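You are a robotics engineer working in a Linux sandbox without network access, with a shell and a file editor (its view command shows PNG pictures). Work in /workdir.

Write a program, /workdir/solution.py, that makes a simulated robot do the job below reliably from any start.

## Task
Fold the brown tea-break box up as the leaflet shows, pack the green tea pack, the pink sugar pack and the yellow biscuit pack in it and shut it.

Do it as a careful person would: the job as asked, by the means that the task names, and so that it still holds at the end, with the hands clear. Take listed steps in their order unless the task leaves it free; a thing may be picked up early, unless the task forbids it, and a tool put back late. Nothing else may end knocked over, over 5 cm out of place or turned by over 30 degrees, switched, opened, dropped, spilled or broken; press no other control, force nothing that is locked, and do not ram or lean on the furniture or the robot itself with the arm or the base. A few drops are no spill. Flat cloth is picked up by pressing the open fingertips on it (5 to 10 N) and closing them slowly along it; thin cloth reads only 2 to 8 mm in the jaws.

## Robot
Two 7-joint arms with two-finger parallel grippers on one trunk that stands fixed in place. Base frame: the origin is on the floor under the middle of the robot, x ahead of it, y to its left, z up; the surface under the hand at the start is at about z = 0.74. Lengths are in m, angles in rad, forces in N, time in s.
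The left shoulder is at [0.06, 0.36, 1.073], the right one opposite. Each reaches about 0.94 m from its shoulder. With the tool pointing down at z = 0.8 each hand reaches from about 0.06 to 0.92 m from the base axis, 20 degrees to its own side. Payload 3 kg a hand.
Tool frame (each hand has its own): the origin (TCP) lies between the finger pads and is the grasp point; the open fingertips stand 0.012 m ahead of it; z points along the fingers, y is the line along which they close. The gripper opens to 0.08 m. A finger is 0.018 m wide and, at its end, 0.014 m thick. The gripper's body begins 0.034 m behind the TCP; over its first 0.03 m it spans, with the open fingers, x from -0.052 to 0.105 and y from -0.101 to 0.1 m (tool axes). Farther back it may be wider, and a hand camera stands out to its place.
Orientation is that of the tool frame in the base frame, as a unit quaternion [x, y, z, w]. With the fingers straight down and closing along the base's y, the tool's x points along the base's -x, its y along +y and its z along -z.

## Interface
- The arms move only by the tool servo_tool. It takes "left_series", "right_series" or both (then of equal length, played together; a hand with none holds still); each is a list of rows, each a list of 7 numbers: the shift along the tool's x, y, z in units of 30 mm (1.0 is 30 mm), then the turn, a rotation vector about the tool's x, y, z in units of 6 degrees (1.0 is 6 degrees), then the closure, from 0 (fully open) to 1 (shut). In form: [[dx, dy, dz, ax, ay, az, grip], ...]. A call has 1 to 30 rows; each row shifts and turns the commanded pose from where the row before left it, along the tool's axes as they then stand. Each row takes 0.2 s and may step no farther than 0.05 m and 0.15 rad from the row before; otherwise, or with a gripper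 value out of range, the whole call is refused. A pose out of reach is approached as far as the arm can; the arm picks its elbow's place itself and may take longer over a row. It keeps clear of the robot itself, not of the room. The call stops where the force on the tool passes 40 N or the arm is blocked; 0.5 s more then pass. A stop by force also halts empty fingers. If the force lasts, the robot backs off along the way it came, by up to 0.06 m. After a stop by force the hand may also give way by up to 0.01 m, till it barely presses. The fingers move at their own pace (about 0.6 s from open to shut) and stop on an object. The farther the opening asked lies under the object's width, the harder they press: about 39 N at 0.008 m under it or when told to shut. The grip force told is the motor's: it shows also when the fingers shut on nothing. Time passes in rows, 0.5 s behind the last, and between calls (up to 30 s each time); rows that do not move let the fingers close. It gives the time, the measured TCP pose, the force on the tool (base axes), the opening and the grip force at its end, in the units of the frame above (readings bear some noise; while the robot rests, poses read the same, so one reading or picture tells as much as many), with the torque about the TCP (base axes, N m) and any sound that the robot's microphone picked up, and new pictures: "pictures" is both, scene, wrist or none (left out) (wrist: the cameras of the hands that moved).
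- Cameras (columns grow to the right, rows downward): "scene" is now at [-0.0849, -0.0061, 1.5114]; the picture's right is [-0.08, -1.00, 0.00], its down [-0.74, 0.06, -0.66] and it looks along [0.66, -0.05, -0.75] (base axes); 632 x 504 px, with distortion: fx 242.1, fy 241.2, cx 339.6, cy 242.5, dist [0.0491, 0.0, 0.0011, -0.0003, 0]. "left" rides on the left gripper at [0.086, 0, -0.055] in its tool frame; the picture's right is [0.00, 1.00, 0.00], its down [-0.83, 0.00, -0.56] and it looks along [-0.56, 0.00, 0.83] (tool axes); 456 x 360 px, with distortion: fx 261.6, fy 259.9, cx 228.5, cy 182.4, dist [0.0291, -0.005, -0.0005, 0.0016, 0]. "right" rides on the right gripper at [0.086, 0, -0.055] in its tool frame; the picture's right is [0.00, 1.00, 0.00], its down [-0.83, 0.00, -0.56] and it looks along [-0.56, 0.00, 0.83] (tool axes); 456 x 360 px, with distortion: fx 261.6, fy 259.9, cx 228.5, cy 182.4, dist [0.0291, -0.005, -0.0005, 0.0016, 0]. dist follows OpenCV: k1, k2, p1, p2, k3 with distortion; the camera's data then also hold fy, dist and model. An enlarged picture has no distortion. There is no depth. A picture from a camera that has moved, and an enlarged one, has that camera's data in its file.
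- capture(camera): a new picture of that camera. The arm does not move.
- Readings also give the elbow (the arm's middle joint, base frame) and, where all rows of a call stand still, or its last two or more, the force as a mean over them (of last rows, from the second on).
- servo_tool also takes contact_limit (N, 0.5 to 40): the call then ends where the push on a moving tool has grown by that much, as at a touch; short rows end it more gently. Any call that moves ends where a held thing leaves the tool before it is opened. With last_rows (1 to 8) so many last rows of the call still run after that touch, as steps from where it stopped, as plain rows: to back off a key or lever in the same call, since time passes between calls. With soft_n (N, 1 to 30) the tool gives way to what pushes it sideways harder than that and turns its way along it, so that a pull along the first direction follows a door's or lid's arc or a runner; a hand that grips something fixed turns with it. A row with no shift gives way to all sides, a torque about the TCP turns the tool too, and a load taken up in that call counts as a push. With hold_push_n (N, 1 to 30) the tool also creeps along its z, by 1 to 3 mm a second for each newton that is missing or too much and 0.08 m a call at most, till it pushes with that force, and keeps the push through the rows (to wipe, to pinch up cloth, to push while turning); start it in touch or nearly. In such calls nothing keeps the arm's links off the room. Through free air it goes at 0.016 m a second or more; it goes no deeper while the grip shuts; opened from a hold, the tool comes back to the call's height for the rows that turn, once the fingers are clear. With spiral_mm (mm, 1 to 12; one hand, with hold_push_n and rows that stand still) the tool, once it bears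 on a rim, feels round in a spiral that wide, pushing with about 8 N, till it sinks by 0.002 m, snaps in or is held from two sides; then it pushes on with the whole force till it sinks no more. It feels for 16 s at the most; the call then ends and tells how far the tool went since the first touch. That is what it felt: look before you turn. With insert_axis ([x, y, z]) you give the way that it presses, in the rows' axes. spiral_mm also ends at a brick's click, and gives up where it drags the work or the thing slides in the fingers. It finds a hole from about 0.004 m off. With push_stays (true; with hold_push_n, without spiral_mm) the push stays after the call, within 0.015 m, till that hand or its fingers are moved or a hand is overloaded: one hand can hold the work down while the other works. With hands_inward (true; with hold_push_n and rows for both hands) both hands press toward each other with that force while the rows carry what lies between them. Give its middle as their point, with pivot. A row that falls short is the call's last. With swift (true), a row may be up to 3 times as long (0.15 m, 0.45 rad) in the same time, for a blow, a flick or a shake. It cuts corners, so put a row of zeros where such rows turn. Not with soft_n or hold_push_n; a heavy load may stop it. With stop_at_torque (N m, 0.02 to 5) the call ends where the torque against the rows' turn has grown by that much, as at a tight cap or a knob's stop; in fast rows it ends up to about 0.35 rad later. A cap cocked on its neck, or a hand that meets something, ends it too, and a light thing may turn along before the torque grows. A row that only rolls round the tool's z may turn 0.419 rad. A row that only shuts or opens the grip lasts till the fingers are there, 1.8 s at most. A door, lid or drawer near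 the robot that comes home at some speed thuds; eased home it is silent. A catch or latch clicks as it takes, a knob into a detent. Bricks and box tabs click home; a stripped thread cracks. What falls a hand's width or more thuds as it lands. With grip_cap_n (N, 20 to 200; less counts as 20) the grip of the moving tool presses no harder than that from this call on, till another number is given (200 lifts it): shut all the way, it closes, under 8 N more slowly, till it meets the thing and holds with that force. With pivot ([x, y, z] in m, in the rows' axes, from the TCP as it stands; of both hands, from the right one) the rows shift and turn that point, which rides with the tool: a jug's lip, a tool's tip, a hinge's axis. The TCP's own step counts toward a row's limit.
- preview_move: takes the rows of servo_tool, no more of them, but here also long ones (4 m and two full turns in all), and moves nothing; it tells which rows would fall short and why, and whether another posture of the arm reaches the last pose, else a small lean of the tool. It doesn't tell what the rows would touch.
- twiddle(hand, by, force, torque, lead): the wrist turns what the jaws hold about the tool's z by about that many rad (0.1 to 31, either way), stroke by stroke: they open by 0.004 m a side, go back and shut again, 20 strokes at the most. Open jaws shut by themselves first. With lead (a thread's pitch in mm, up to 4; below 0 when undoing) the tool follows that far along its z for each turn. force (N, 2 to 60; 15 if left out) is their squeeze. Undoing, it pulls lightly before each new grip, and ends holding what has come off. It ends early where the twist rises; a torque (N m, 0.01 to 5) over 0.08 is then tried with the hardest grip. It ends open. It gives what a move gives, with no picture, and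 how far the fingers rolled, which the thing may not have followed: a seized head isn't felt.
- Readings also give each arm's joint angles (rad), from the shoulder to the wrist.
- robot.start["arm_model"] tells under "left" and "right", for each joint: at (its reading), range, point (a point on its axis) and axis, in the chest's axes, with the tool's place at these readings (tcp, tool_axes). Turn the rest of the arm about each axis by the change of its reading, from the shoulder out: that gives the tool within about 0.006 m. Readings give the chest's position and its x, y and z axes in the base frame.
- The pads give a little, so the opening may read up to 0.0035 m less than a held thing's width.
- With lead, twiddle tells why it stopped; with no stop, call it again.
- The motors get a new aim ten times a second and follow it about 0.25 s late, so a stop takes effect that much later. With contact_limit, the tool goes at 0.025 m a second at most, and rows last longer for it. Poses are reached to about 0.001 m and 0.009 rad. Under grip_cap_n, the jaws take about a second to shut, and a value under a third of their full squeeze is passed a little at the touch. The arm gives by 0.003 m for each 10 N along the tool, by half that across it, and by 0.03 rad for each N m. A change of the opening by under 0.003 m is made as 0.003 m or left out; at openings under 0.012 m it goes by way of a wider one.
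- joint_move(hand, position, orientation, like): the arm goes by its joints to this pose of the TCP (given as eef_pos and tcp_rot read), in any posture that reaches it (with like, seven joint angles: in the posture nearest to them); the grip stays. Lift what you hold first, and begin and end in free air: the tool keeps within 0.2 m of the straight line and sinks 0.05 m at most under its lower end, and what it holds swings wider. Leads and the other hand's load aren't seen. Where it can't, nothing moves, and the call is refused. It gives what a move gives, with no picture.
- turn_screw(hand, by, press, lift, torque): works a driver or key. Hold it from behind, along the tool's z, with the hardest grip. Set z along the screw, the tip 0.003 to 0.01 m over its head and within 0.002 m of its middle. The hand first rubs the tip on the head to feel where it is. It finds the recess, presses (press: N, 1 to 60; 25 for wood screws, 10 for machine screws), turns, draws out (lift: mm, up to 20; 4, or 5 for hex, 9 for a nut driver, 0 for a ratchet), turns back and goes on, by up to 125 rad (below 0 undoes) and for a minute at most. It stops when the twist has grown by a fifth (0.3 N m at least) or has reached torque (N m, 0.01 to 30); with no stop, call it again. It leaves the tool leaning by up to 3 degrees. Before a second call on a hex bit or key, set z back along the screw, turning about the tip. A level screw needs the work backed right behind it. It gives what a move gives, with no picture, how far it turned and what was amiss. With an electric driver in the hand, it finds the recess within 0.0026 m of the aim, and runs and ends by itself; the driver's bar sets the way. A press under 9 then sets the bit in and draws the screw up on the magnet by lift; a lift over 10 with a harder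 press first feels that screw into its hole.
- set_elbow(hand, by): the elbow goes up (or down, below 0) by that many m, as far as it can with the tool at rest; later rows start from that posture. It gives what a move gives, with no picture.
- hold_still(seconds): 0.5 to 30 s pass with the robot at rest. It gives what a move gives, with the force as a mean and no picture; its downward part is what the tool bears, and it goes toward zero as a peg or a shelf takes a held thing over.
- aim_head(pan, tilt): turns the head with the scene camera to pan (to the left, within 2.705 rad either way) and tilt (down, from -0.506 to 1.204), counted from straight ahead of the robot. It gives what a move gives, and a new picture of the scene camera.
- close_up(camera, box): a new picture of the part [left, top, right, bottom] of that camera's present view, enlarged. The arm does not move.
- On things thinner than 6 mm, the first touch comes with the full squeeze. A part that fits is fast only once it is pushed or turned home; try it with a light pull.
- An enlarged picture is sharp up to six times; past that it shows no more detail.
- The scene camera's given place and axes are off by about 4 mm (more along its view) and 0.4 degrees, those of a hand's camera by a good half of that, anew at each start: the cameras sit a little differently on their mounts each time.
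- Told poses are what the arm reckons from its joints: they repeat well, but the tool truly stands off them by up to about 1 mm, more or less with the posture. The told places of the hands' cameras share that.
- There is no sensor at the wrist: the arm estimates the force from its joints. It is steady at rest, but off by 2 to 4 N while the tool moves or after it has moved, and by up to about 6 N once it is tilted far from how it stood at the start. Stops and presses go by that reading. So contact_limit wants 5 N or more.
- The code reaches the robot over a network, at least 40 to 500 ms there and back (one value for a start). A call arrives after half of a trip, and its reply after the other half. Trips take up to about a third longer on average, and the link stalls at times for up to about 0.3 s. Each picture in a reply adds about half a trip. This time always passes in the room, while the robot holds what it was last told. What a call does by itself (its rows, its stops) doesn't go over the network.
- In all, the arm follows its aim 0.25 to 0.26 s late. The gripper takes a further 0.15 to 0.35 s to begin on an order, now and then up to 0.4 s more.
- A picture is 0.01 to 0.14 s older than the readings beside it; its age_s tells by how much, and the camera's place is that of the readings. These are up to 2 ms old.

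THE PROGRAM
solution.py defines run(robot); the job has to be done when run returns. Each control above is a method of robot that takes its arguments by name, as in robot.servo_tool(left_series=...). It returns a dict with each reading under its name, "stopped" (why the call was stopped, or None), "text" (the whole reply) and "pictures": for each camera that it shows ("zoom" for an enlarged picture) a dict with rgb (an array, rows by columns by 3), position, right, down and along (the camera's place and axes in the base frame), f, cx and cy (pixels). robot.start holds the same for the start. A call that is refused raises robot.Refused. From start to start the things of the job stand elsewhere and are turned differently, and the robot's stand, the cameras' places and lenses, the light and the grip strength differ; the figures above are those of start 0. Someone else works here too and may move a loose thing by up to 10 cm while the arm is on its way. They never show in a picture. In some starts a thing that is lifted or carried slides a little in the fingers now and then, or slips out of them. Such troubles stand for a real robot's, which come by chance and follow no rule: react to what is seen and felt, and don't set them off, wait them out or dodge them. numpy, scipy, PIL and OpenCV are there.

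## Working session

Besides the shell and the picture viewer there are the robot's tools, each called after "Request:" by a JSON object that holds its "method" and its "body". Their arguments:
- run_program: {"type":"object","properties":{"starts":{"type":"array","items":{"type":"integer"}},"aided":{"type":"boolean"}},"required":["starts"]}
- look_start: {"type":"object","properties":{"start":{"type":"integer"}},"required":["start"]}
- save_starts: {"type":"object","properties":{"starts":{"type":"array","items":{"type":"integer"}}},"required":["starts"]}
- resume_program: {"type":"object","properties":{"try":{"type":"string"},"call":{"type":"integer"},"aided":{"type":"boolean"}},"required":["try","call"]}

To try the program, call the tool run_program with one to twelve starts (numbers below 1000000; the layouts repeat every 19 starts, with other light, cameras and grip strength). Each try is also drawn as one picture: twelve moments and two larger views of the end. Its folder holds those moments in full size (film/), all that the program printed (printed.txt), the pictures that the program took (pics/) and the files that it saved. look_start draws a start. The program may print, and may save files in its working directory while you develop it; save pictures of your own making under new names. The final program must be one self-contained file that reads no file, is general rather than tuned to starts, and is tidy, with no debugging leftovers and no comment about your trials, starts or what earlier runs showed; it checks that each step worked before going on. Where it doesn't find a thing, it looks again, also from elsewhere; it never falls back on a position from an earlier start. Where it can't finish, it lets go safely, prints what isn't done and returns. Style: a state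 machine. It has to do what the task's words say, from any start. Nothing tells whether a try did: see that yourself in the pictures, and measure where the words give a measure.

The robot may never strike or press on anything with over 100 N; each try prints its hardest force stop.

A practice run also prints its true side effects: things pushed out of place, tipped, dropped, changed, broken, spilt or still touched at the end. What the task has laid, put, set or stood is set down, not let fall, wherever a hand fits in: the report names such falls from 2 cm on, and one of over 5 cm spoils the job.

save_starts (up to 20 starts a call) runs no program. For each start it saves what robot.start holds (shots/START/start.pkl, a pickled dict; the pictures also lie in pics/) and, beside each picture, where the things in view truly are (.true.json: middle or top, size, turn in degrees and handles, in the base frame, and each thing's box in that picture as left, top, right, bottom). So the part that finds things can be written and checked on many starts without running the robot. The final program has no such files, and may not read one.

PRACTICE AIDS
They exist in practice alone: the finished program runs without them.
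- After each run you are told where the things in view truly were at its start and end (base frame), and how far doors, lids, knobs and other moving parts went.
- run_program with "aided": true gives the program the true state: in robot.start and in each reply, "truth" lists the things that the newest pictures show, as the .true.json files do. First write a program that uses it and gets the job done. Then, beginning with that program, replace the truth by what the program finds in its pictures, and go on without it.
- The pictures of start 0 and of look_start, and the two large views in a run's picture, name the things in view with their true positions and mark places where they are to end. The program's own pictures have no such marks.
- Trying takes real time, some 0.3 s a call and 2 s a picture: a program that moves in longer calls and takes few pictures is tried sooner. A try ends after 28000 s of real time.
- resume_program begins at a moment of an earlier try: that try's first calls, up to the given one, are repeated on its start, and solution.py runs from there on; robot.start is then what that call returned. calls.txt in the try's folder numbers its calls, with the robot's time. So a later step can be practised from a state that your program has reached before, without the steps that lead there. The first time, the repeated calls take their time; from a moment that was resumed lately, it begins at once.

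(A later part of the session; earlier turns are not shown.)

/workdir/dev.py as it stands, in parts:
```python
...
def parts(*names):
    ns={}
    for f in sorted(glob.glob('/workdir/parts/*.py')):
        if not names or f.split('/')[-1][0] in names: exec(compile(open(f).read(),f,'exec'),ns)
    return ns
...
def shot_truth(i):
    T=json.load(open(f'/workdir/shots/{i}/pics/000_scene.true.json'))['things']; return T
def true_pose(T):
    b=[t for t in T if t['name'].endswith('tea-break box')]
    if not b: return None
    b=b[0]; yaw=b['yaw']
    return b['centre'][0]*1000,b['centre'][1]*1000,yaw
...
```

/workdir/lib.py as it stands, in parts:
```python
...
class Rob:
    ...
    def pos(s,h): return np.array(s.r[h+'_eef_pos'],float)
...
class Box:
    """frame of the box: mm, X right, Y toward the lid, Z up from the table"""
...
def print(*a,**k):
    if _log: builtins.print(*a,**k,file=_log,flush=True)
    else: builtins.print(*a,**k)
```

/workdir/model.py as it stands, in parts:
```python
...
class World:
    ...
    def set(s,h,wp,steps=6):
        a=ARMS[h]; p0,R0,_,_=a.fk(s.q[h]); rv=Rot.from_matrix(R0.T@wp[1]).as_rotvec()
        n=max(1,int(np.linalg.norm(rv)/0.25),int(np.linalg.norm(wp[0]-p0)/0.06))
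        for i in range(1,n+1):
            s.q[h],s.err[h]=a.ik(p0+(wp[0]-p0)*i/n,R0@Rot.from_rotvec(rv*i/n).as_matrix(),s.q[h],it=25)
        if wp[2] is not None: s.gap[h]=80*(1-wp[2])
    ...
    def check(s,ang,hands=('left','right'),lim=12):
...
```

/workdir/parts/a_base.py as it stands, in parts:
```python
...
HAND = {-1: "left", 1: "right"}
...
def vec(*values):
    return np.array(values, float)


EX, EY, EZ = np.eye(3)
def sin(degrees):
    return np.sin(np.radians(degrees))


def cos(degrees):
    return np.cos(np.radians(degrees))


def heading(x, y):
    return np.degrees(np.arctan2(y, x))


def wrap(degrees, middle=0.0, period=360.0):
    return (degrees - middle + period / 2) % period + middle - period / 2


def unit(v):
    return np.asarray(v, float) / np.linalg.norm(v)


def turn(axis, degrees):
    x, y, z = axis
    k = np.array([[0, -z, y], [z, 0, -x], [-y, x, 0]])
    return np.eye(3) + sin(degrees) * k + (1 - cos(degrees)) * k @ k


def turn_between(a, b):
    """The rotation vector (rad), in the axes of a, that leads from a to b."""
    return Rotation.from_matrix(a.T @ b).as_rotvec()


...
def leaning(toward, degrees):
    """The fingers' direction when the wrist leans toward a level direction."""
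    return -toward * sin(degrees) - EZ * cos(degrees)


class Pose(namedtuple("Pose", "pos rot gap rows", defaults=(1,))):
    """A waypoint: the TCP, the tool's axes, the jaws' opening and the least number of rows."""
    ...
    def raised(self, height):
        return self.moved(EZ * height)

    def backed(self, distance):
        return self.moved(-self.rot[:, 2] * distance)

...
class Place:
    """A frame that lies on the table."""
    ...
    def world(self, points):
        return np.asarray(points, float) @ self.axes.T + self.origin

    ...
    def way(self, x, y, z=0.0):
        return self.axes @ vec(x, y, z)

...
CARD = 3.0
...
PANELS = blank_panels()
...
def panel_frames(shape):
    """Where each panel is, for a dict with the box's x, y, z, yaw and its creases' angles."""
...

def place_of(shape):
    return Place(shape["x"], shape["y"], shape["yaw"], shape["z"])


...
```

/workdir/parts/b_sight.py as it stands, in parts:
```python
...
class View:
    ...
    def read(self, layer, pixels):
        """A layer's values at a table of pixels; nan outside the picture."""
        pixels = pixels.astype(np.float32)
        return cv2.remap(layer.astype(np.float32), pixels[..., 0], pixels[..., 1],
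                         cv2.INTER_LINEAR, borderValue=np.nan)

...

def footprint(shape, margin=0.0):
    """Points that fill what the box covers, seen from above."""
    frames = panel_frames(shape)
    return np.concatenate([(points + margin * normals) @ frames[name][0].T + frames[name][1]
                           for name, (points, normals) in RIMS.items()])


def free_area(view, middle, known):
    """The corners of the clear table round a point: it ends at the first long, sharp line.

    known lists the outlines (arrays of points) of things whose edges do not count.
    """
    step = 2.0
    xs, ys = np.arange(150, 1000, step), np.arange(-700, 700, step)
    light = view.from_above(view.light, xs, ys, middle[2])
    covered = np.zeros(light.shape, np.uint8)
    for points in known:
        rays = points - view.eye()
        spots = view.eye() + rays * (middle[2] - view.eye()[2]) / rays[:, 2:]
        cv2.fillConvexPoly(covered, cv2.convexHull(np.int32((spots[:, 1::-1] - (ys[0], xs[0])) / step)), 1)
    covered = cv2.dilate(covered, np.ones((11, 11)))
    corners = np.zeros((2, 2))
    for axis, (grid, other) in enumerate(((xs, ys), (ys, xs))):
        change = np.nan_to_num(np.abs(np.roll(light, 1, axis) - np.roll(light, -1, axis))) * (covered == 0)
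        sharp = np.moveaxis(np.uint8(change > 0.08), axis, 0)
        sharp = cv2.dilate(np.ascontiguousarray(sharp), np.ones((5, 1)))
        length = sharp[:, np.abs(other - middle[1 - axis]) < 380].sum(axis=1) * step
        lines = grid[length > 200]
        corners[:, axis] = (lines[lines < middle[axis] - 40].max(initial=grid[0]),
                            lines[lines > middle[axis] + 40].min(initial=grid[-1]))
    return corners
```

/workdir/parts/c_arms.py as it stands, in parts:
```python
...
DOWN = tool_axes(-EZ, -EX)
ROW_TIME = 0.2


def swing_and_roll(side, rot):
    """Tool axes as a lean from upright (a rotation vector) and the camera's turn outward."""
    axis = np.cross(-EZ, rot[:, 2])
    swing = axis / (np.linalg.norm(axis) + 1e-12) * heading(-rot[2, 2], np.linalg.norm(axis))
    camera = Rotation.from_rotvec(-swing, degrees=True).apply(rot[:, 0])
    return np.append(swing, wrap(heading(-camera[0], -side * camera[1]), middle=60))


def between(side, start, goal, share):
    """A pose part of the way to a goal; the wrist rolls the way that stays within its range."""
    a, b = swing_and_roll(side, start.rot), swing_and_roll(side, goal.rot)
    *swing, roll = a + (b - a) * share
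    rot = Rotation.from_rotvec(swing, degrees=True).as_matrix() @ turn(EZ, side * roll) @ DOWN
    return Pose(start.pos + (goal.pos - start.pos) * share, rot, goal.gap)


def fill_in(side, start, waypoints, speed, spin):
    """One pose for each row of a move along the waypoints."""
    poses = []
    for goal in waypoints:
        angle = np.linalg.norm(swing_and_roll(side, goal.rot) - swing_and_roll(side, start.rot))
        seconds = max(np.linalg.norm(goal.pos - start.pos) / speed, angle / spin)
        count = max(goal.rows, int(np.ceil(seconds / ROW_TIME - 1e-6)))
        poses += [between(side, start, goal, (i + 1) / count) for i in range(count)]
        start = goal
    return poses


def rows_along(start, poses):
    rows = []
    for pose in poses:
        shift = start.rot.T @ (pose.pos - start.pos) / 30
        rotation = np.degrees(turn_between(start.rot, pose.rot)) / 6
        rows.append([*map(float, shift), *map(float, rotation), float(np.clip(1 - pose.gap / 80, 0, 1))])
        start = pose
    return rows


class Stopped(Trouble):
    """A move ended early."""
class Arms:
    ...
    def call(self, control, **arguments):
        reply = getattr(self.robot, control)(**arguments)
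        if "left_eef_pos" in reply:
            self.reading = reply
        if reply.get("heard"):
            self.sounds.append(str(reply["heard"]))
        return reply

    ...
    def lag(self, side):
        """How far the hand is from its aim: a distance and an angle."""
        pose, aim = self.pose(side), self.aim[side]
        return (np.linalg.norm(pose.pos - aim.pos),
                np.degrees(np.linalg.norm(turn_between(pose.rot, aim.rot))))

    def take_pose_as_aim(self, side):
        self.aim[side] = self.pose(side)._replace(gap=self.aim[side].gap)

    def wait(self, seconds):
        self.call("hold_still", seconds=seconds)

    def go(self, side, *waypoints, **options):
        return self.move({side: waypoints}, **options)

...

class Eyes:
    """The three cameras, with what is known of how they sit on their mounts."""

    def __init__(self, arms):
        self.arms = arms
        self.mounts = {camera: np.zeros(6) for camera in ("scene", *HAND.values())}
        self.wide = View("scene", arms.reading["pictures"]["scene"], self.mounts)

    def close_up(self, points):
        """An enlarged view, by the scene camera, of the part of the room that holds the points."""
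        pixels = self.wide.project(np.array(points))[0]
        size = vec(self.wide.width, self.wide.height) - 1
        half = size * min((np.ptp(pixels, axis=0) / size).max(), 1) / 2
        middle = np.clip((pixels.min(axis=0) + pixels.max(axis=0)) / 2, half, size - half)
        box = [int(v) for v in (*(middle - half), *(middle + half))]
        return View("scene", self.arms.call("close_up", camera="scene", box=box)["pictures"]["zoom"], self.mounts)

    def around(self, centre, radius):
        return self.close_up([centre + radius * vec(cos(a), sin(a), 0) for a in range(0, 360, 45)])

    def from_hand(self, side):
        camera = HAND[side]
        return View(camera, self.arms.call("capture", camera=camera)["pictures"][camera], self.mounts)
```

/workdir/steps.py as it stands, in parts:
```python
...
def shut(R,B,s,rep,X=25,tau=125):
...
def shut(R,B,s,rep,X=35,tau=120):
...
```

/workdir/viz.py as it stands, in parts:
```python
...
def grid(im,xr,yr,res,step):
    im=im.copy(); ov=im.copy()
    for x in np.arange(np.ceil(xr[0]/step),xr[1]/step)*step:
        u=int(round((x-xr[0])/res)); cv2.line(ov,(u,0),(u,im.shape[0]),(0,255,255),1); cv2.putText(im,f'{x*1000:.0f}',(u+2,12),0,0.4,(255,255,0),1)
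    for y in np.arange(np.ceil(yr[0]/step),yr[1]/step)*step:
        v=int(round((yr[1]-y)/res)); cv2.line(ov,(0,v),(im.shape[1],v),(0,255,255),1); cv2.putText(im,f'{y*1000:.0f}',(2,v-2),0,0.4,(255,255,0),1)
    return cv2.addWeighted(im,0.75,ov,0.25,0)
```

View /tmp/m.png

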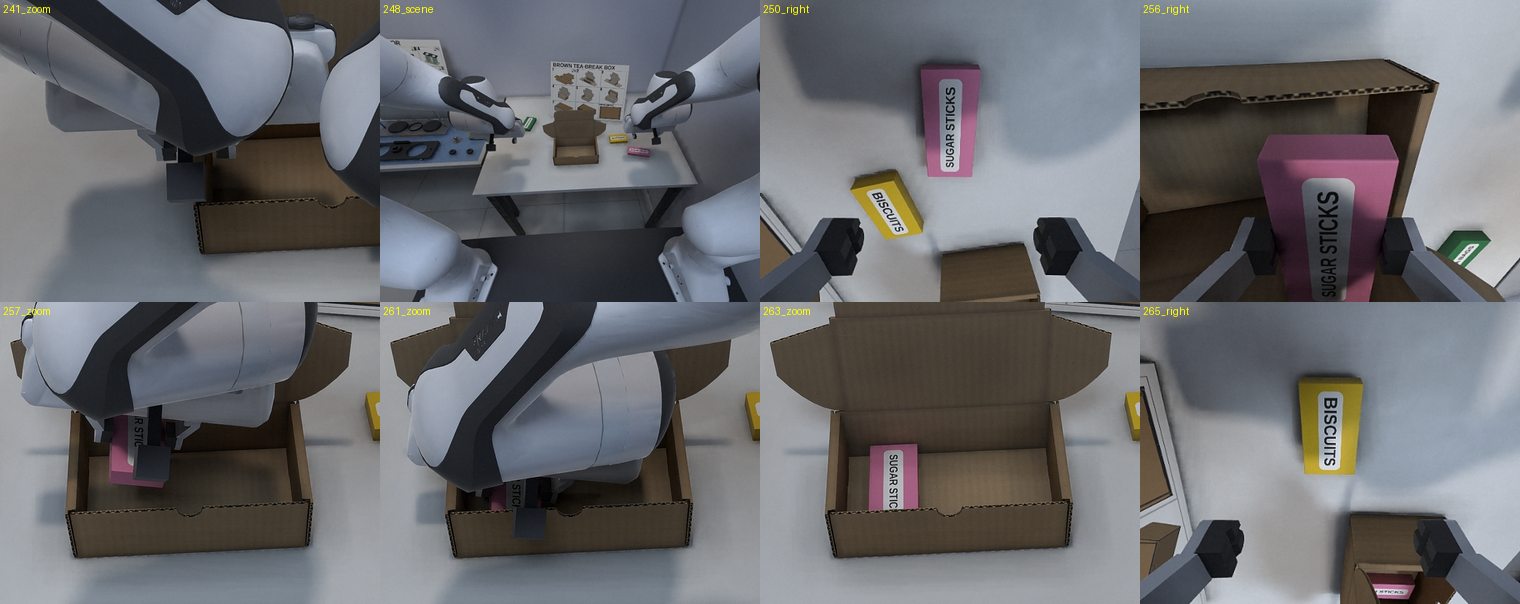

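```bash
cd /workdir; for r in 048 049 050 051 052 053; do echo "== $r"; sed -n '4,$p' runs/${r}_start1/solution.py | grep -v '^    try\|except Stop\|def rep\|^    R=Rob' | cut -c1-260; done; for r in 047 049 050 053 054; do cut -c1-170 runs/${r}_start1/log.txt | sed -E 's/\| l\(.*//' | head -24; done
```

```text
== 048
    B=Box(.485,-.003,-91); B2=Box(.53,0.05,-90)
    def no(tag): pass
        ok(R.move(left=[up(here(R,'left'),8)],v=0.03))
        ok(R.move(left=[up(here(R,'left'),110)],right=[shift(here(R,'right'),B,110,10,0)]))
        take_front(R,B,-1,63)
        ok(R.go('left',up(fix(B,-1,80),1),up(fix(B2,-1,80),1),v=0.06,w=0.3)); ok(R.go('left',loaded(B2,fix(B2,-1,80),(0,0,-22)),v=0.012)); rep('dragged')
        prepush(R,B2,1,rep)
        ok(R.go('right',(B2.p(230,-30,130),DOWN,0)))
        ear(R,B2,1,-1,80,no)
        ear(R,B2,1,1,90,rep)
        roll(R,B2,1,rep)
== 049
    B=Box(.53,0.05,-90); s=1; h='right'
    R.cmd['left']=loaded(B,fix(B,-1,90),(0,0,-15))[:2]
    def S(x,z,gap): return worker(B,s,V(s*(x-gap/2),-30,z),0,0,gap,oy=0)
        ok(R.go(h,S(87,76,50),S(87,60,50),v=0.03)); rep('60')
        ok(R.go(h,S(87,44,50),v=0.03)); rep('44')
        ok(R.go(h,S(87,32,50),v=0.03)); rep('32')
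        ok(R.go(h,S(89,32,34)+(3,),S(93,32,26)+(2,),S(96,32,18)+(2,))); rep('18')
        ok(R.go(h,S(99,32,0)+(4,))); rep('0')
        ok(R.go(h,S(100,26,0),v=0.012)); rep('26')
        ok(R.go(h,S(100,30,40)+(5,))); rep('open')
== 050
    B=Box(.53,0.05,-90); s=1; h='right'
    R.cmd['left']=loaded(B,fix(B,-1,90),(0,0,-15))[:2]
        r=R.r; print(r['text'][:r['text'].find('left_eef')][:300].replace('\n','|'),[k for k in r if k not in robot.start], r['right_grip_force'])
        R.zoom_at('left',B.p(90,0,15),0.06); report(R,B,tag,pic=False)
    def S(x,z,gap): return worker(B,s,V(s*(x-gap/2),-30,z),0,0,gap,oy=0)
        R.cmd['right']=S(96,32,18)[:2]; R.grip[h]=G(18)
        ok(R.go(h,S(99,32,0)+(4,))); rep('0')
        R.call('hold_still',seconds=3); rep('held')
        ok(R.go(h,S(101,32,0)+(2,))); rep('x')
        ok(R.go(h,S(101,36,0),v=0.012)); rep('up')
        ok(R.go(h,S(101,26,0),v=0.012)); rep('down')
        ok(R.go(h,S(101,32,0),v=0.012)); rep('up')
        ok(R.go(h,S(101,32,40)+(5,))); rep('open')
== 051
    B=Box(.53,0.05,-90); s=1; h='right'
    R.cmd['left']=loaded(B,fix(B,-1,90),(0,0,-15))[:2]
        r=R.r; print('   ',[(k,r[k]) for k in r if k not in robot.start and 'mean' not in k and 'allow' not in k], r['right_grip_force'])
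        R.zoom_at('left',B.p(90,0,15),0.06); report(R,B,tag,pic=False)
    def S(x,z,gap): return worker(B,s,V(s*(x-gap/2),-30,z),0,0,gap,oy=0)
        R.cmd['right']=S(87,32,50)[:2]; R.grip[h]=G(50)
        ok(R.go(h,S(87,24,50),v=0.03))
        ok(R.go(h,S(89,24,34)+(3,),S(93,24,26)+(2,),S(96,24,18)+(2,))); rep('18')
        ok(R.go(h,S(100,24,0)+(4,))); rep('0')
        R.call('hold_still',seconds=2); rep('held')
        ok(R.go(h,S(100,18,0),v=0.012)); rep('18')
        ok(R.go(h,S(100,13,0),v=0.012)); rep('13')
        ok(R.go(h,S(100,13,14)+(5,))); rep('14')
        ok(R.go(h,S(100,13,40)+(5,))); rep('open')
        ok(R.go(h,S(100,30,40),v=0.03)); rep('up')
== 052
    B=Box(.53,0.05,-90)
    R.cmd['left']=loaded(B,fix(B,-1,90),(0,0,-15))[:2]
    def no(tag): pass
        ok(R.go('right',up(here(R,'right'),80),(B.p(200,-40,150),DOWN,0)))
        leave_front(R,B,-1,90)
        ok(R.go('left',behind(B,-1,0,110,200)))
        take_front(R,B,1,90); ok(R.go('right',loaded(B,fix(B,1,90),(0,0,-22)),v=0.012)); rep('swapped')
        prepush(R,B,-1,rep)
        ok(R.go('left',(B.p(-230,-30,130),DOWN,0)))
        ear(R,B,-1,-1,90,no)
        ear(R,B,-1,1,90,rep)
        roll(R,B,-1,rep,a=92)
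== 053
    B0=Box(.53,0.05,-90); B=Box(.53,-0.05,-90)
    R.cmd['left']=loaded(B0,fix(B0,-1,90),(0,0,-15))[:2]
    def no(tag): pass
        ok(R.go('right',up(here(R,'right'),80),home(B0,1),side(B0,1)))
        leave_front(R,B0,-1,90)
        take_front(R,B0,1,90); drag(R,B0,B,1,90); rep('swapped')
        ok(R.go('left',side(B,-1),side(B,-1,100)))
        prepush(R,B,-1,rep)
        ok(R.go('left',side(B,-1),home(B,-1)))
        ear(R,B,-1,-1,90,rep)
        ear(R,B,-1,1,90,rep)
        roll(R,B,-1,rep,a=90)
[1] start: B=135 F=67 L=9 lBe=-1 rBe=-1 rLw=13 | box (0,0,2) 0 0 
[3] lid: B=136 F=67 L=10 Tuck=2 lBe=-2 rBe=-2 rLw=7 | box (0,0,2) 0 0 
[5] wall: B=140 F=67 L=11 lBe=-6 rBe=-6 rLw=7 | box (-0,3,1) 1 0 
[7] 146: B=142 F=67 L=10 lBe=-11 rBe=-11 rLw=7 | box (-0,3,1) 1 0 
[9] 152: B=145 F=67 L=8 lBe=-16 rBe=-16 rLw=7 | box (-0,3,1) 1 0 
[11] 158: B=147 F=67 L=6 lBe=-22 rBe=-22 rLw=7 | box (-0,3,1) 1 0 
[13] 164: B=149 F=67 L=5 lBe=-28 rBe=-28 rLw=7 | box (-0,3,1) 1 0 
[15] held: B=160 F=61 L=-2 lBe=-69 rBe=-69 rLw=5 | box (-0,3,1) 1 0 
[17] back: B=134 F=61 L=4 lBe=-38 rBe=-38 rLw=6 | box (1,3,2) 1 0 
[19] released: B=98 F=61 L=2 Tuck=1 lBe=-38 rBe=-38 rLw=6 | box (1,3,2) 1 0 
[2] 60: B=83 F=90 rBe=90 rFe=90 rI=25 rLw=6 rO=90 rT=78 | box (-1,-1,1) 0 0 
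[4] 44: B=84 F=90 rBe=90 rFe=90 rI=37 rLw=6 rO=90 rT=87 | box (-1,-1,1) 0 0 
[6] 32: B=84 F=90 rBe=90 rFe=90 rI=46 rLw=6 rO=90 rT=90 | box (-1,-1,1) 0 0 
[8] 18: B=86 F=90 rBe=89 rFe=90 rI=64 rLw=6 rO=89 rT=98 | box (-0,-1,2) 0 0 
[10] 0: B=86 F=89 rBe=89 rFe=90 rI=83 rLw=6 rO=89 rT=84 | box (1,-1,1) 0 0 
[12] 26: B=86 F=89 rBe=89 rFe=90 rI=84 rLw=6 rO=89 rT=83 | box (1,-1,1) 0 0 
[14] open: B=86 F=89 rBe=90 rFe=90 rI=100 rLw=6 rO=90 rT=79 | box (0,0,2) 0 0 
t: 174.7| ["right joints allow a turn about the tool's z of"] 22.5
[2] 0: B=86 F=89 rBe=89 rFe=90 rI=83 rLw=6 rO=89 rT=84 | box (1,-1,1) 0 0 
t: 178.4| ['left_mean force', 'right_mean force'] 17.5
[4] held: B=86 F=89 rBe=89 rFe=90 rI=93 rLw=6 rO=89 rT=77 | box (1,-0,1) 0 0 
t: 180.3| ["right joints allow a turn about the tool's z of"] 28.0
[6] x: B=86 F=89 rBe=90 rFe=90 rI=110 rLw=6 rO=90 rT=70 | box (1,-1,1) 0 0 
t: 181.4| ["right joints allow a turn about the tool's z of"] 28.2
[8] up: B=86 F=89 rBe=90 rFe=90 rI=110 rLw=6 rO=90 rT=70 | box (1,-1,2) 0 0 
t: 183.2| ["right joints allow a turn about the tool's z of"] 27.6
[10] down: B=86 F=89 rBe=90 rFe=90 rI=110 rLw=6 rO=90 rT=70 | box (1,-0,1) 0 0 
t: 184.5| ["right joints allow a turn about the tool's z of"] 28.1
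[12] up: B=86 F=89 rBe=90 rFe=90 rI=110 rLw=6 rO=90 rT=70 | box (1,-0,1) 0 0 
t: 187.6| ['left_mean force', 'right_mean force', "right joints allow a turn about the tool's z of"] 0.2
[14] open: B=86 F=89 rBe=89 rFe=89 rI=86 rLw=6 rO=88 rT=69 | box (1,-0,2) 0 0 
[9] swapped: B=88 F=90 rBe=90 rFe=90 rI=98 rO=90 rT=82 | box (-1,1,2) 0 0 
[13] pushed: B=90 F=90 lBe=42 rBe=90 rFe=90 rI=98 rO=90 rT=82 | box (-2,-1,2) 1 0 
[16] back: B=90 F=90 lBe=12 rBe=90 rFe=90 rI=98 rO=90 rT=82 | box (-2,0,2) 1 0 
[20] at ear: B=90 F=90 lBe=12 rBe=90 rFe=90 rI=98 rO=90 rT=82 | box (-2,1,2) 0 0 
[22] top: B=90 F=90 lFe=158 rBe=90 rFe=90 rI=98 rO=90 rT=82 | box (-1,2,2) 0 0 
[25] released: B=90 F=90 lBe=11 lFe=91 rBe=90 rFe=90 rI=98 rO=90 rT=82 | box (-1,1,2) 0 0 
[28] at ear: B=90 F=90 lBe=11 rBe=90 rFe=90 rI=98 rO=90 rT=82 | box (-1,1,2) 0 0 
[30] top: B=90 F=89 lBe=148 lFe=91 rBe=90 rFe=90 rI=98 rO=90 rT=82 | box (0,2,2) 0 0 
[33] released: B=90 F=90 rBe=90 rFe=90 rI=98 rO=90 rT=82 | box (-1,1,2) 0 0 
  STOPPED: stopped in row 3 (left hand): the force on the tool passed its limit at 40 N (the readings are from after the stop); the commanded pose is now the mea
[36] stop: B=90 F=90 rBe=90 rFe=90 rI=98 rO=90 rT=82 | box (0,0,11) 0 2 
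[3] tilted: B=90 F=90 lFe=83 rBe=90 rFe=90 rI=98 rO=90 rT=82 | box (0,0,22) 0 3 
236.0/5.2
[6] down: B=90 F=90 lFe=83 lI=3 lO=4 lT=4 rBe=90 rFe=90 rI=98 rO=90 rT=82 | box (1,-0,2) 0 0 
[8] lead: B=90 F=90 lFe=83 lI=15 lO=10 lT=31 rBe=90 rFe=90 rI=98 rO=90 rT=82 | box (1,-0,2) 0 0 
[10] up: B=90 F=90 lBe=87 lFe=87 lI=14 lO=52 lT=46 rBe=90 rFe=90 rI=98 rO=90 rT=82 | box (0,0,2) 1 0 
[12] F90: B=90 F=90 lBe=88 lFe=87 lI=14 lO=59 lT=47 rBe=90 rFe=90 rI=98 rO=90 rT=82 | box (0,0,1) 0 0 
[14] 135: B=90 F=90 lFe=88 lI=14 lO=75 lT=60 rBe=90 rFe=90 rI=98 rO=90 rT=82 | box (0,0,2) 1 0 
[16] a: B=90 F=90 lFe=90 lI=12 lO=90 lT=60 rBe=90 rFe=90 rI=98 rO=90 rT=82 | box (0,0,2) 1 0 
[18] 60: B=90 F=90 lFe=90 lI=13 lO=87 lT=90 rBe=90 rFe=90 rI=98 rO=90 rT=82 | box (0,0,2) 0 0 
[20] 24: B=90 F=90 lFe=90 lI=42 lO=89 lT=98 rBe=90 rFe=90 rI=98 rO=90 rT=82 | box (0,0,1) 0 0 
[22] 0: B=90 F=90 lFe=90 lI=110 lO=90 lT=70 rBe=90 rFe=90 rI=98 rO=90 rT=82 | box (0,0,2) 0 0 
[24] 18: B=90 F=90 lFe=90 lI=110 lO=90 lT=70 rBe=90 rFe=90 rI=98 rO=90 rT=82 | box (0,0,1) 0 0 
[26] 15: B=90 F=90 lFe=90 lI=108 lO=90 lT=72 rBe=90 rFe=90 rI=98 rO=90 rT=82 | box (0,0,1) 0 0 
  HEARD click, click
[28] 13: B=90 F=90 lFe=90 lI=100 lO=90 lT=81 rBe=90 rFe=90 rI=98 rO=90 rT=82 | box (1,-0,1) 0 0 
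[31] open: B=90 F=90 lFe=90 lI=98 lO=90 lT=81 rBe=90 rFe=90 rI=98 rO=90 rT=82 | box (0,0,2) 0 0 
```

```bash
cd /workdir; python3 - <<'EOF'
s=open('parts/c_arms.py').read()
a=s.index("def fill_in("); b=s.index("def rows_along(")
s=s[:a]+'''def fill_in(side, start, waypoints, speed, spin):
    """One pose for each row of a move along the waypoints."""
    poses = []
    for goal in waypoints:
        rots = [between(side, start, goal, share).rot for share in np.linspace(0, 1, 5)]
        angle = 4 * np.degrees(max(np.linalg.norm(turn_between(a, b)) for a, b in zip(rots, rots[1:])))
        seconds = max(np.linalg.norm(goal.pos - start.pos) / speed, angle / spin)
        count = max(goal.rows, int(np.ceil(seconds / ROW_TIME - 1e-6)))
        poses += [between(side, start, goal, (i + 1) / count) for i in range(count)]
        start = goal
    return poses


'''+s[b:]
a=s.index("    def go(self, side"); b=s.index("class Eyes:")
s=s[:a]+'''    def queues(self, paths, speed, spin):
        queues = {side: fill_in(side, self.aim[side], path, speed, spin) for side, path in paths.items()}
        length = max(map(len, queues.values()))
        return {side: queue + queue[-1:] * (length - len(queue)) for side, queue in queues.items()}

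    def series(self, queues):
        return {f"{HAND[side]}_series": rows_along(self.aim[side], queue) for side, queue in queues.items()}

    def move(self, paths, speed=220, spin=40, loose=False, **options):
        """Lead one hand or both along their waypoints (mm/s, degrees/s).

        loose: what lies between the fingers is meant to slide out of them.
        """
        queues = self.queues(paths, speed, spin)
        while left := max(map(len, queues.values())):
            count = -(-left // -(-left // MOST_ROWS))
            batch = {side: queue[:count] for side, queue in queues.items()}
            stopped = self.call("servo_tool", **self.series(batch), **options)["stopped"]
            self.aim.update({side: poses[-1] for side, poses in batch.items()})
            distance, angle = np.max([self.lag(side) for side in batch], axis=0)
            if stopped or distance > 14 or angle > 7:
                for side, poses in batch.items():
                    self.take_pose_as_aim(side)
                    count = 1 + np.argmin([np.linalg.norm(pose.pos - self.aim[side].pos) for pose in poses])
                if not (loose and "left the tool" in (stopped or "")):
                    raise Stopped(stopped or f"an arm fell short by {distance:.0f} mm, {angle:.0f} degrees")
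            queues = {side: queue[count:] for side, queue in queues.items()}

    def go(self, side, *waypoints, **options):
        self.move({side: waypoints}, **options)

    def arrive(self, paths, **options):
        """A move that ends in free air, made good where an arm did not follow exactly."""
        self.move(paths, **options)
        for side, path in paths.items():
            if np.any(self.lag(side) > vec(2.0, 1.2)):
                self.wait(0.5)
            if np.any(self.lag(side) > vec(2.0, 1.2)):
                self.take_pose_as_aim(side)
                self.go(side, path[-1], speed=50)

    def feel(self, side, pose, force):
        """Go slowly toward a pose; tell whether something was touched on the way."""
        try:
            self.go(side, pose, speed=25, contact_limit=force)
        except Stopped:
            return True
        return False

    def can_follow(self, stages):
        """Whether the arms reach a list of {side: pose} in turn and keep clear of each other."""
        rows, poses = {side: [] for side in stages[0]}, dict(self.aim)
        for stage in stages:
            halves = 2 if any(abs(swing_and_roll(side, pose.rot) - swing_and_roll(side, poses[side].rot))[3] > 120
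                              for side, pose in stage.items()) else 1
            for side in rows:
                goal = stage.get(side, poses[side])
                rows[side] += [between(side, poses[side], goal, (i + 1) / halves) for i in range(halves)]
                poses[side] = goal
        return "fall short" not in self.call("preview_move", **self.series(rows))["text"]


'''+s[b:]
s=s.replace("ROW_TIME = 0.2\n","ROW_TIME, MOST_ROWS = 0.2, 30\n")
open('parts/c_arms.py','w').write(s)
EOF
cat > parts/d_poses.py <<'EOF'


# ------------------------------------------------------------------------------------ poses at the box

OPEN = 80.0
BASE_DEPTH, FRONT_REACH = 118.0, 180.4  # from the back crease to the front crease and to the front edge

# A grip on the front wall: the hand, the place along X, the camera's side, the lean toward it.
Grip = namedtuple("Grip", "side x camera lean reach", defaults=(46.5,))
# Two fingertips on the back wall: the place along X, the camera's side along Y, the lean toward Y.
Pin = namedtuple("Pin", "x camera lean")


def parked(side, z):
    return Pose(vec(450, -side * 400, z + 240), DOWN, OPEN)


def aside(box, side, y=-59):
    """Beside the box, with the camera outward."""
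    return box.pose((side * 215, y, 115), leaning(side * EX, 15), side * EX, OPEN)


def abreast(box, side):
    """Beside the box, with the camera toward the front."""
    return box.pose((side * 230, -40, 115), -EZ, -EY, OPEN)


def on_back_wall(box, pin, z):
    return box.pose((pin.x, 97, z), leaning(EY, pin.lean), pin.camera * EY, OPEN, (9 * pin.camera, 0, 12))


def on_flap(box, side, z):
    return box.pose((side * 222, 0, z), leaning(side * EX, 15), side * EX, OPEN, (9, 0, 12))


def on_rim(box, side, z, x=56, y=-60):
    return box.pose((side * x, y, z), leaning(-EY, 10), -EY, 60)


def at_front_edge(box, grip, angle, bite, lean, gap=OPEN, depth=0):
    """The front pad against the blank's front edge, with the base raised about the back crease."""
    reach = FRONT_REACH - bite
    return box.pose((grip.x, 59 - reach * cos(angle), reach * sin(angle)), leaning(-EY, lean),
                    grip.camera * EX, gap, (0, grip.camera * gap / 2, 12 - depth))


def on_front_wall(box, grip, angle, gap=0, base=0, hand=None):
    """The jaws round the front wall at an angle; base: how far the base is raised."""
    fold, tilt = turn(-EX, angle - 90), turn(-EX, (hand or angle) - 90)
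    crease = vec(grip.x, 59 - BASE_DEPTH * cos(base), CARD / 2 + BASE_DEPTH * sin(base))
    camera = grip.camera * EX
    return box.pose(crease + fold @ EZ * grip.reach, tilt @ leaning(camera, grip.lean), tilt @ camera,
                    gap, (0, 0, 0))


def behind_lid(box, side, angle, bite, under=0):
    """The shut fingers against the far edge of a wing, with the lid raised about the back crease."""
    normal, edge = unit([side * 0.34, 0.94, 0]), unit([side * 0.94, -0.34, 0])
    x, reach = np.interp(angle, [40, 70], [106, 120]), np.interp(angle, [40, 50, 90], [164, 162.5, 145])
    point = vec(side * x, 59 + reach * cos(angle) + 1.5 * sin(angle), max(1 + reach * sin(angle) - under, 2))
    return box.pose(point - bite * normal, leaning(edge, 22), edge, 0, (9, side * 14, 12))


def on_back(box, side, angle, reach):
    """The shut fingers on the outside of the back wall or lid, folded far over the base."""
    point = (side * 75, 59 + reach * cos(angle) + 1.5 * sin(angle), 1.5 + reach * sin(angle) - 1.5 * cos(angle))
    return box.pose(point, leaning(side * EX, 10), side * EX, 0, (0, side * 14, 12))


def behind_ear(box, side, y, z=30, x=128):
    return box.pose((side * x, y, z), leaning(side * EX, 30), side * EX, 0, (0, side * 14, 12))


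def inner_finger(box, side, point, gap, across, lean=0, swing=0):
    """The jaws across the side wall; the point lies on the inner fingertip, across from its pad."""
    front = turn(EZ, side * swing) @ -EY
    return box.pose(point, leaning(front, lean), front, gap, (0, side * (gap / 2 + across), 12))


# For each ear: its angle, the fingertip's distance from the ear's crease and from the wall's crease,
# and the hand's lean and swing.  The ears are bent far past square, since they spring back.
EAR_STROKES = {
    "front ear": [(-34, 46, 90, 10, 0), (-34, 46, 34, 10, 0), (-15, 42, 34, 10, 0), (15, 38, 34, 8, 0),
                  (45, 38, 34, 5, 0), (75, 38, 34, 0, 0), (100, 38, 34, 0, 0), (120, 38, 34, 0, 0),
                  (131, 40, 34, 0, 0)],
    "back ear": [(-10, 84, 56, 33, 36), (-10, 78, 38, 33, 36), (-8, 60, 38, 33, 36), (4, 52, 38, 33, 26),
                 (22, 48, 37, 33, 12), (45, 44, 36, 34, 0), (70, 41, 36, 35, 0), (100, 40, 36, 36, 4),
                 (126, 40, 36, 36, 8), (139, 46, 36, 36, 10)]}


def ear_stroke(box, side, ear, wall):
    end = 1 if ear == "back ear" else -1
    up, inward = vec(0, end * cos(wall), sin(wall)), vec(0, -end * sin(wall), cos(wall))
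    return [inner_finger(box, side, vec(side * (100 + out * cos(angle)), end * 59, CARD / 2)
                         + up * height + inward * out * sin(angle), OPEN, 7, lean, swing)
            for angle, out, height, lean, swing in EAR_STROKES[ear]]


def at_wing(box, side, x, y, gap, z=136):
    """The hand from the side, closing along Y; the point is the inner corner of the front pad."""
    return box.pose((side * x, y, z), leaning(side * EX, 52), side * EX, gap, (-9, side * gap / 2, 12))


def on_lid(angle, reach, out=CARD / 2):
    """Y and Z of a point on the outside of the lid, which stands an angle above shut."""
    return vec(59 - reach * cos(angle) + out * sin(angle), 64.5 + reach * sin(angle) + out * cos(angle))


def on_tuck(lid, slant, reach, out=CARD / 2):
    """Y and Z of a point on the outside of the tuck flap, which slants forward from upright."""
    return on_lid(lid, 114.5, 0) + reach * vec(-sin(slant), cos(slant)) + out * vec(cos(slant), sin(slant))


def over_lid(box, side, point, tilt, gap, x, lean=0, spot=(0, 0)):
    """The hand above the lid, closing along Y, with its wrist tilted toward the front.

    spot: what is put at the point, as the front (-1) or back (1) pad and a place along the tool's z.
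    """
    return box.pose((side * x, *point), turn(EX, tilt) @ leaning(side * EX, lean), side * EX, gap,
                    (0, -side * spot[0] * gap / 2, spot[1]))


def astride(box, side, front, back):
    """The two fingertips at two points (Y and Z)."""
    span = back - vec(*front)
    return over_lid(box, side, back, heading(*span), min(OPEN, np.linalg.norm(span)), 35, spot=(1, 12))


def pinching_lid(box, side, lid):
    """One fingertip on the lid and one on the tuck flap, which is bent under it."""
    return astride(box, side, on_tuck(lid, 204 - lid, 42), on_lid(lid, 55))


def pack_grip(side, place, z, gap):
    """The jaws across a pack, with the fingertips z above the table."""
    roll = wrap(side * (place.yaw - 180), middle=30, period=180)
    rot = turn(EZ, side * roll) @ DOWN
    return Pose(place.world((0, 0, z)) + rot @ vec(8, 0, -12), rot, gap)


def drag_places(start, goal, farthest=np.inf, shape=None):
    """Places that lead the box from one to another, turning about the blank's middle.

    A flat shape is drawn back wherever it would reach past x = farthest.
    """
    swing, middle = wrap(goal.yaw - start.yaw), vec(0, 50, 0)
    a, b = start.world(middle), goal.world(middle)
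    places = []
    for share in np.linspace(0, 1, 2 + int(max(abs(swing) / 10, np.linalg.norm(b - a) / 40))):
        yaw = start.yaw + swing * share
        x, y, z = a + (b - a) * share - turn(EZ, yaw) @ middle
        if shape and share:
            outlines = panel_outlines(dict(shape, x=x, y=y, yaw=yaw))
            x -= max(np.concatenate(outlines)[:, 0].max() - farthest, 0)
        places.append(Place(x, y, yaw, z))
    return places


def lifting_options(box):
    """Ways to pin the blank with one hand and lift its front edge with the other, likeliest first."""
    options = []
    for side, x, camera, (pin_camera, lean) in product(HAND, (-45, 45), (-1, 1), ((-1, 32), (1, 16), (1, 4))):
        grip, pin = Grip(side, x, camera, 0), Pin(-20 * np.sign(x), pin_camera, lean)
        lifter, holder = at_front_edge(box, grip, 20, 0, 20).backed(200), on_back_wall(box, pin, 0).backed(200)
        rolls = vec(swing_and_roll(side, lifter.rot)[3], swing_and_roll(-side, holder.rot)[3])
        apart = side * (holder.pos[1] - lifter.pos[1])
        cramped = sum(max(390 - np.linalg.norm(pose.pos[:2] - (60, -hand * 360)), 0)
                      for hand, pose in ((side, lifter), (-side, holder)))
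        if np.all(abs(rolls - 60) < 135):
            options.append((apart + 3 * lean - 2 * cramped - 0.4 * abs(rolls - 60).sum(), grip, pin))
    return [option[1:] for option in sorted(options, reverse=True)]


def lifting_stages(box, grip, pin):
    """The poses that decide whether the arms can raise the front wall this way."""
    side, holding = grip.side, on_back_wall(box, pin, 0)
    return [{side: at_front_edge(box, grip, 0, -6, 3).raised(70), -side: holding.raised(70)},
            {side: at_front_edge(box, grip, 0, -15, 3), -side: holding},
            {side: at_front_edge(box, grip, 9, -20, 22, depth=20)},
            {side: at_front_edge(box, grip, 34, 8, 15)},
            {side: at_front_edge(box, grip, 42, 8, 22, 0, 25)},
            {-side: holding.raised(70)},
            {-side: parked(-side, box.origin[2])},
            {side: on_front_wall(box, grip, 90)},
            {side: on_front_wall(box, grip, 123)},
            {side: on_front_wall(box, grip, 73)}]
EOF
python3 - <<'EOF'
s=open('/workdir/parts/b_sight.py').read()
a=s.index("def footprint("); b=s.index("def free_area(")
s=s[:a]+s[b:]
s=s.replace('''        sharp = cv2.dilate(np.ascontiguousarray(sharp), np.ones((5, 1)))
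        length = sharp[:, np.abs(other - middle[1 - axis]) < 380].sum(axis=1) * step
        lines = grid[length > 200]
''','''        sharp = cv2.dilate(np.ascontiguousarray(sharp), np.ones((5, 9)))
        long = cv2.erode(sharp[:, np.abs(other - middle[1 - axis]) < 450], np.ones((1, 85)), borderValue=0)
        lines = grid[long.any(axis=1)]
''')
open('/workdir/parts/b_sight.py','w').write(s)
s=open('/workdir/parts/a_base.py').read()
s=s.replace('''def place_of(shape):''','''def panel_outlines(shape):
    return [np.column_stack([PANELS[name].outline, np.zeros(len(PANELS[name].outline))]) @ rot.T + shift
            for name, (rot, shift) in panel_frames(shape).items()]


def place_of(shape):''')
open('/workdir/parts/a_base.py','w').write(s)
EOF
cat > t.py <<'EOF'
from dev import *
ns=parts('a','b','c','d'); globals().update(ns)
import model, lib
def wp(p): return (p.pos/1000,p.rot,1-p.gap/80)
for i in range(19):
    x,y,yaw=true_pose(shot_truth(i)); box=Place(x,y,yaw,740); out=[]
    for k,(grip,pin) in enumerate(lifting_options(box)[:4]):
        W=model.World(lib.Box(x/1000,y/1000,yaw)); cur={s:parked(s,740) for s in HAND}
        for s in HAND: W.set(HAND[s],wp(cur[s]))
        worst={}
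        for j,(st,t) in enumerate(zip(lifting_stages(box,grip,pin),(0,0,9,32,36,30,30,0,0,0))):
            for s,p in st.items():
                for sh in (0.33,0.66,1): W.set(HAND[s],wp(between(s,cur[s],p,sh)))
                cur[s]=p
            for a,v in W.check(dict(tilt=t,B=t)).items():
                if a=='AA' or a[:2]=='LR' or '.j' in a or 'IK' in a or a=='wall' or a[2:5] in('cam','cw-') and j<5:
                    v=-v if 'IK' in a else v; worst[a]=min(worst.get(a,(1e9,0)),(v,j))
        print(i,k,(round(x),round(y),round(yaw)),tuple(grip)[:3],tuple(map(int,pin)),' '.join(f'{a}={v:.0f}@{j}' for a,(v,j) in worst.items()))
        if worst['AA'][0]>60 and not any('IK' in a or a[:2]=='LR' and worst[a][0]<10 for a in worst): break
EOF
time python3 t.py
```

```text
0 0 (573, 54, -91) (-1, -45, -1) (20, -1, 32) AA=71@3 r.IKERR=-567@6 LR.body-arm=16@3 r.j4=1@6
0 1 (573, 54, -91) (1, 45, 1) (-20, -1, 32) AA=44@3 LR.arm-body=22@3
0 2 (573, 54, -91) (-1, -45, -1) (20, 1, 16) AA=33@3 LR.body-arm=-21@3
0 3 (573, 54, -91) (1, 45, 1) (-20, 1, 16) AA=30@3 LR.arm-body=-31@3
1 0 (456, 22, -88) (1, 45, 1) (-20, -1, 32) AA=91@3
2 0 (526, -35, 116) (-1, 45, 1) (-20, 1, 16) AA=64@0
3 0 (419, -130, -73) (-1, -45, -1) (20, -1, 32) AA=75@3
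4 0 (442, -62, -64) (1, 45, 1) (-20, -1, 32) AA=101@3 r.j6=2@2 r.j4=9@4
5 0 (421, -10, -57) (1, 45, 1) (-20, -1, 32) AA=100@3 r.j6=4@2 r.j4=14@4
6 0 (394, -4, -85) (1, 45, 1) (-20, -1, 32) AA=100@3
7 0 (403, -92, -91) (-1, -45, -1) (20, -1, 32) AA=100@3
8 0 (397, -170, -88) (-1, -45, -1) (20, -1, 32) AA=95@3
9 0 (465, 35, -118) (-1, -45, -1) (20, -1, 32) AA=101@3 l.j6=7@2
10 0 (559, -5, -91) (-1, -45, -1) (20, -1, 32) AA=68@3
11 0 (510, -74, -72) (1, 45, 1) (-20, -1, 32) AA=101@3 r.j6=9@2
12 0 (427, -145, -127) (-1, -45, -1) (20, -1, 32) AA=101@3
13 0 (435, 0, -61) (1, 45, 1) (-20, -1, 32) AA=100@3 r.j6=7@2
14 0 (418, 55, -85) (1, 45, 1) (-20, -1, 32) AA=99@3
15 0 (461, 6, -99) (-1, -45, -1) (20, -1, 32) AA=99@3
16 0 (512, -163, 42) (1, -45, -1) (20, 1, 16) AA=61@0
17 0 (382, 26, -92) (1, 45, 1) (-20, -1, 32) AA=100@3
18 0 (567, 23, -106) (-1, -45, -1) (20, -1, 32) AA=100@3
real	0m18.756s
user	0m18.394s
sys	0m0.364s
```

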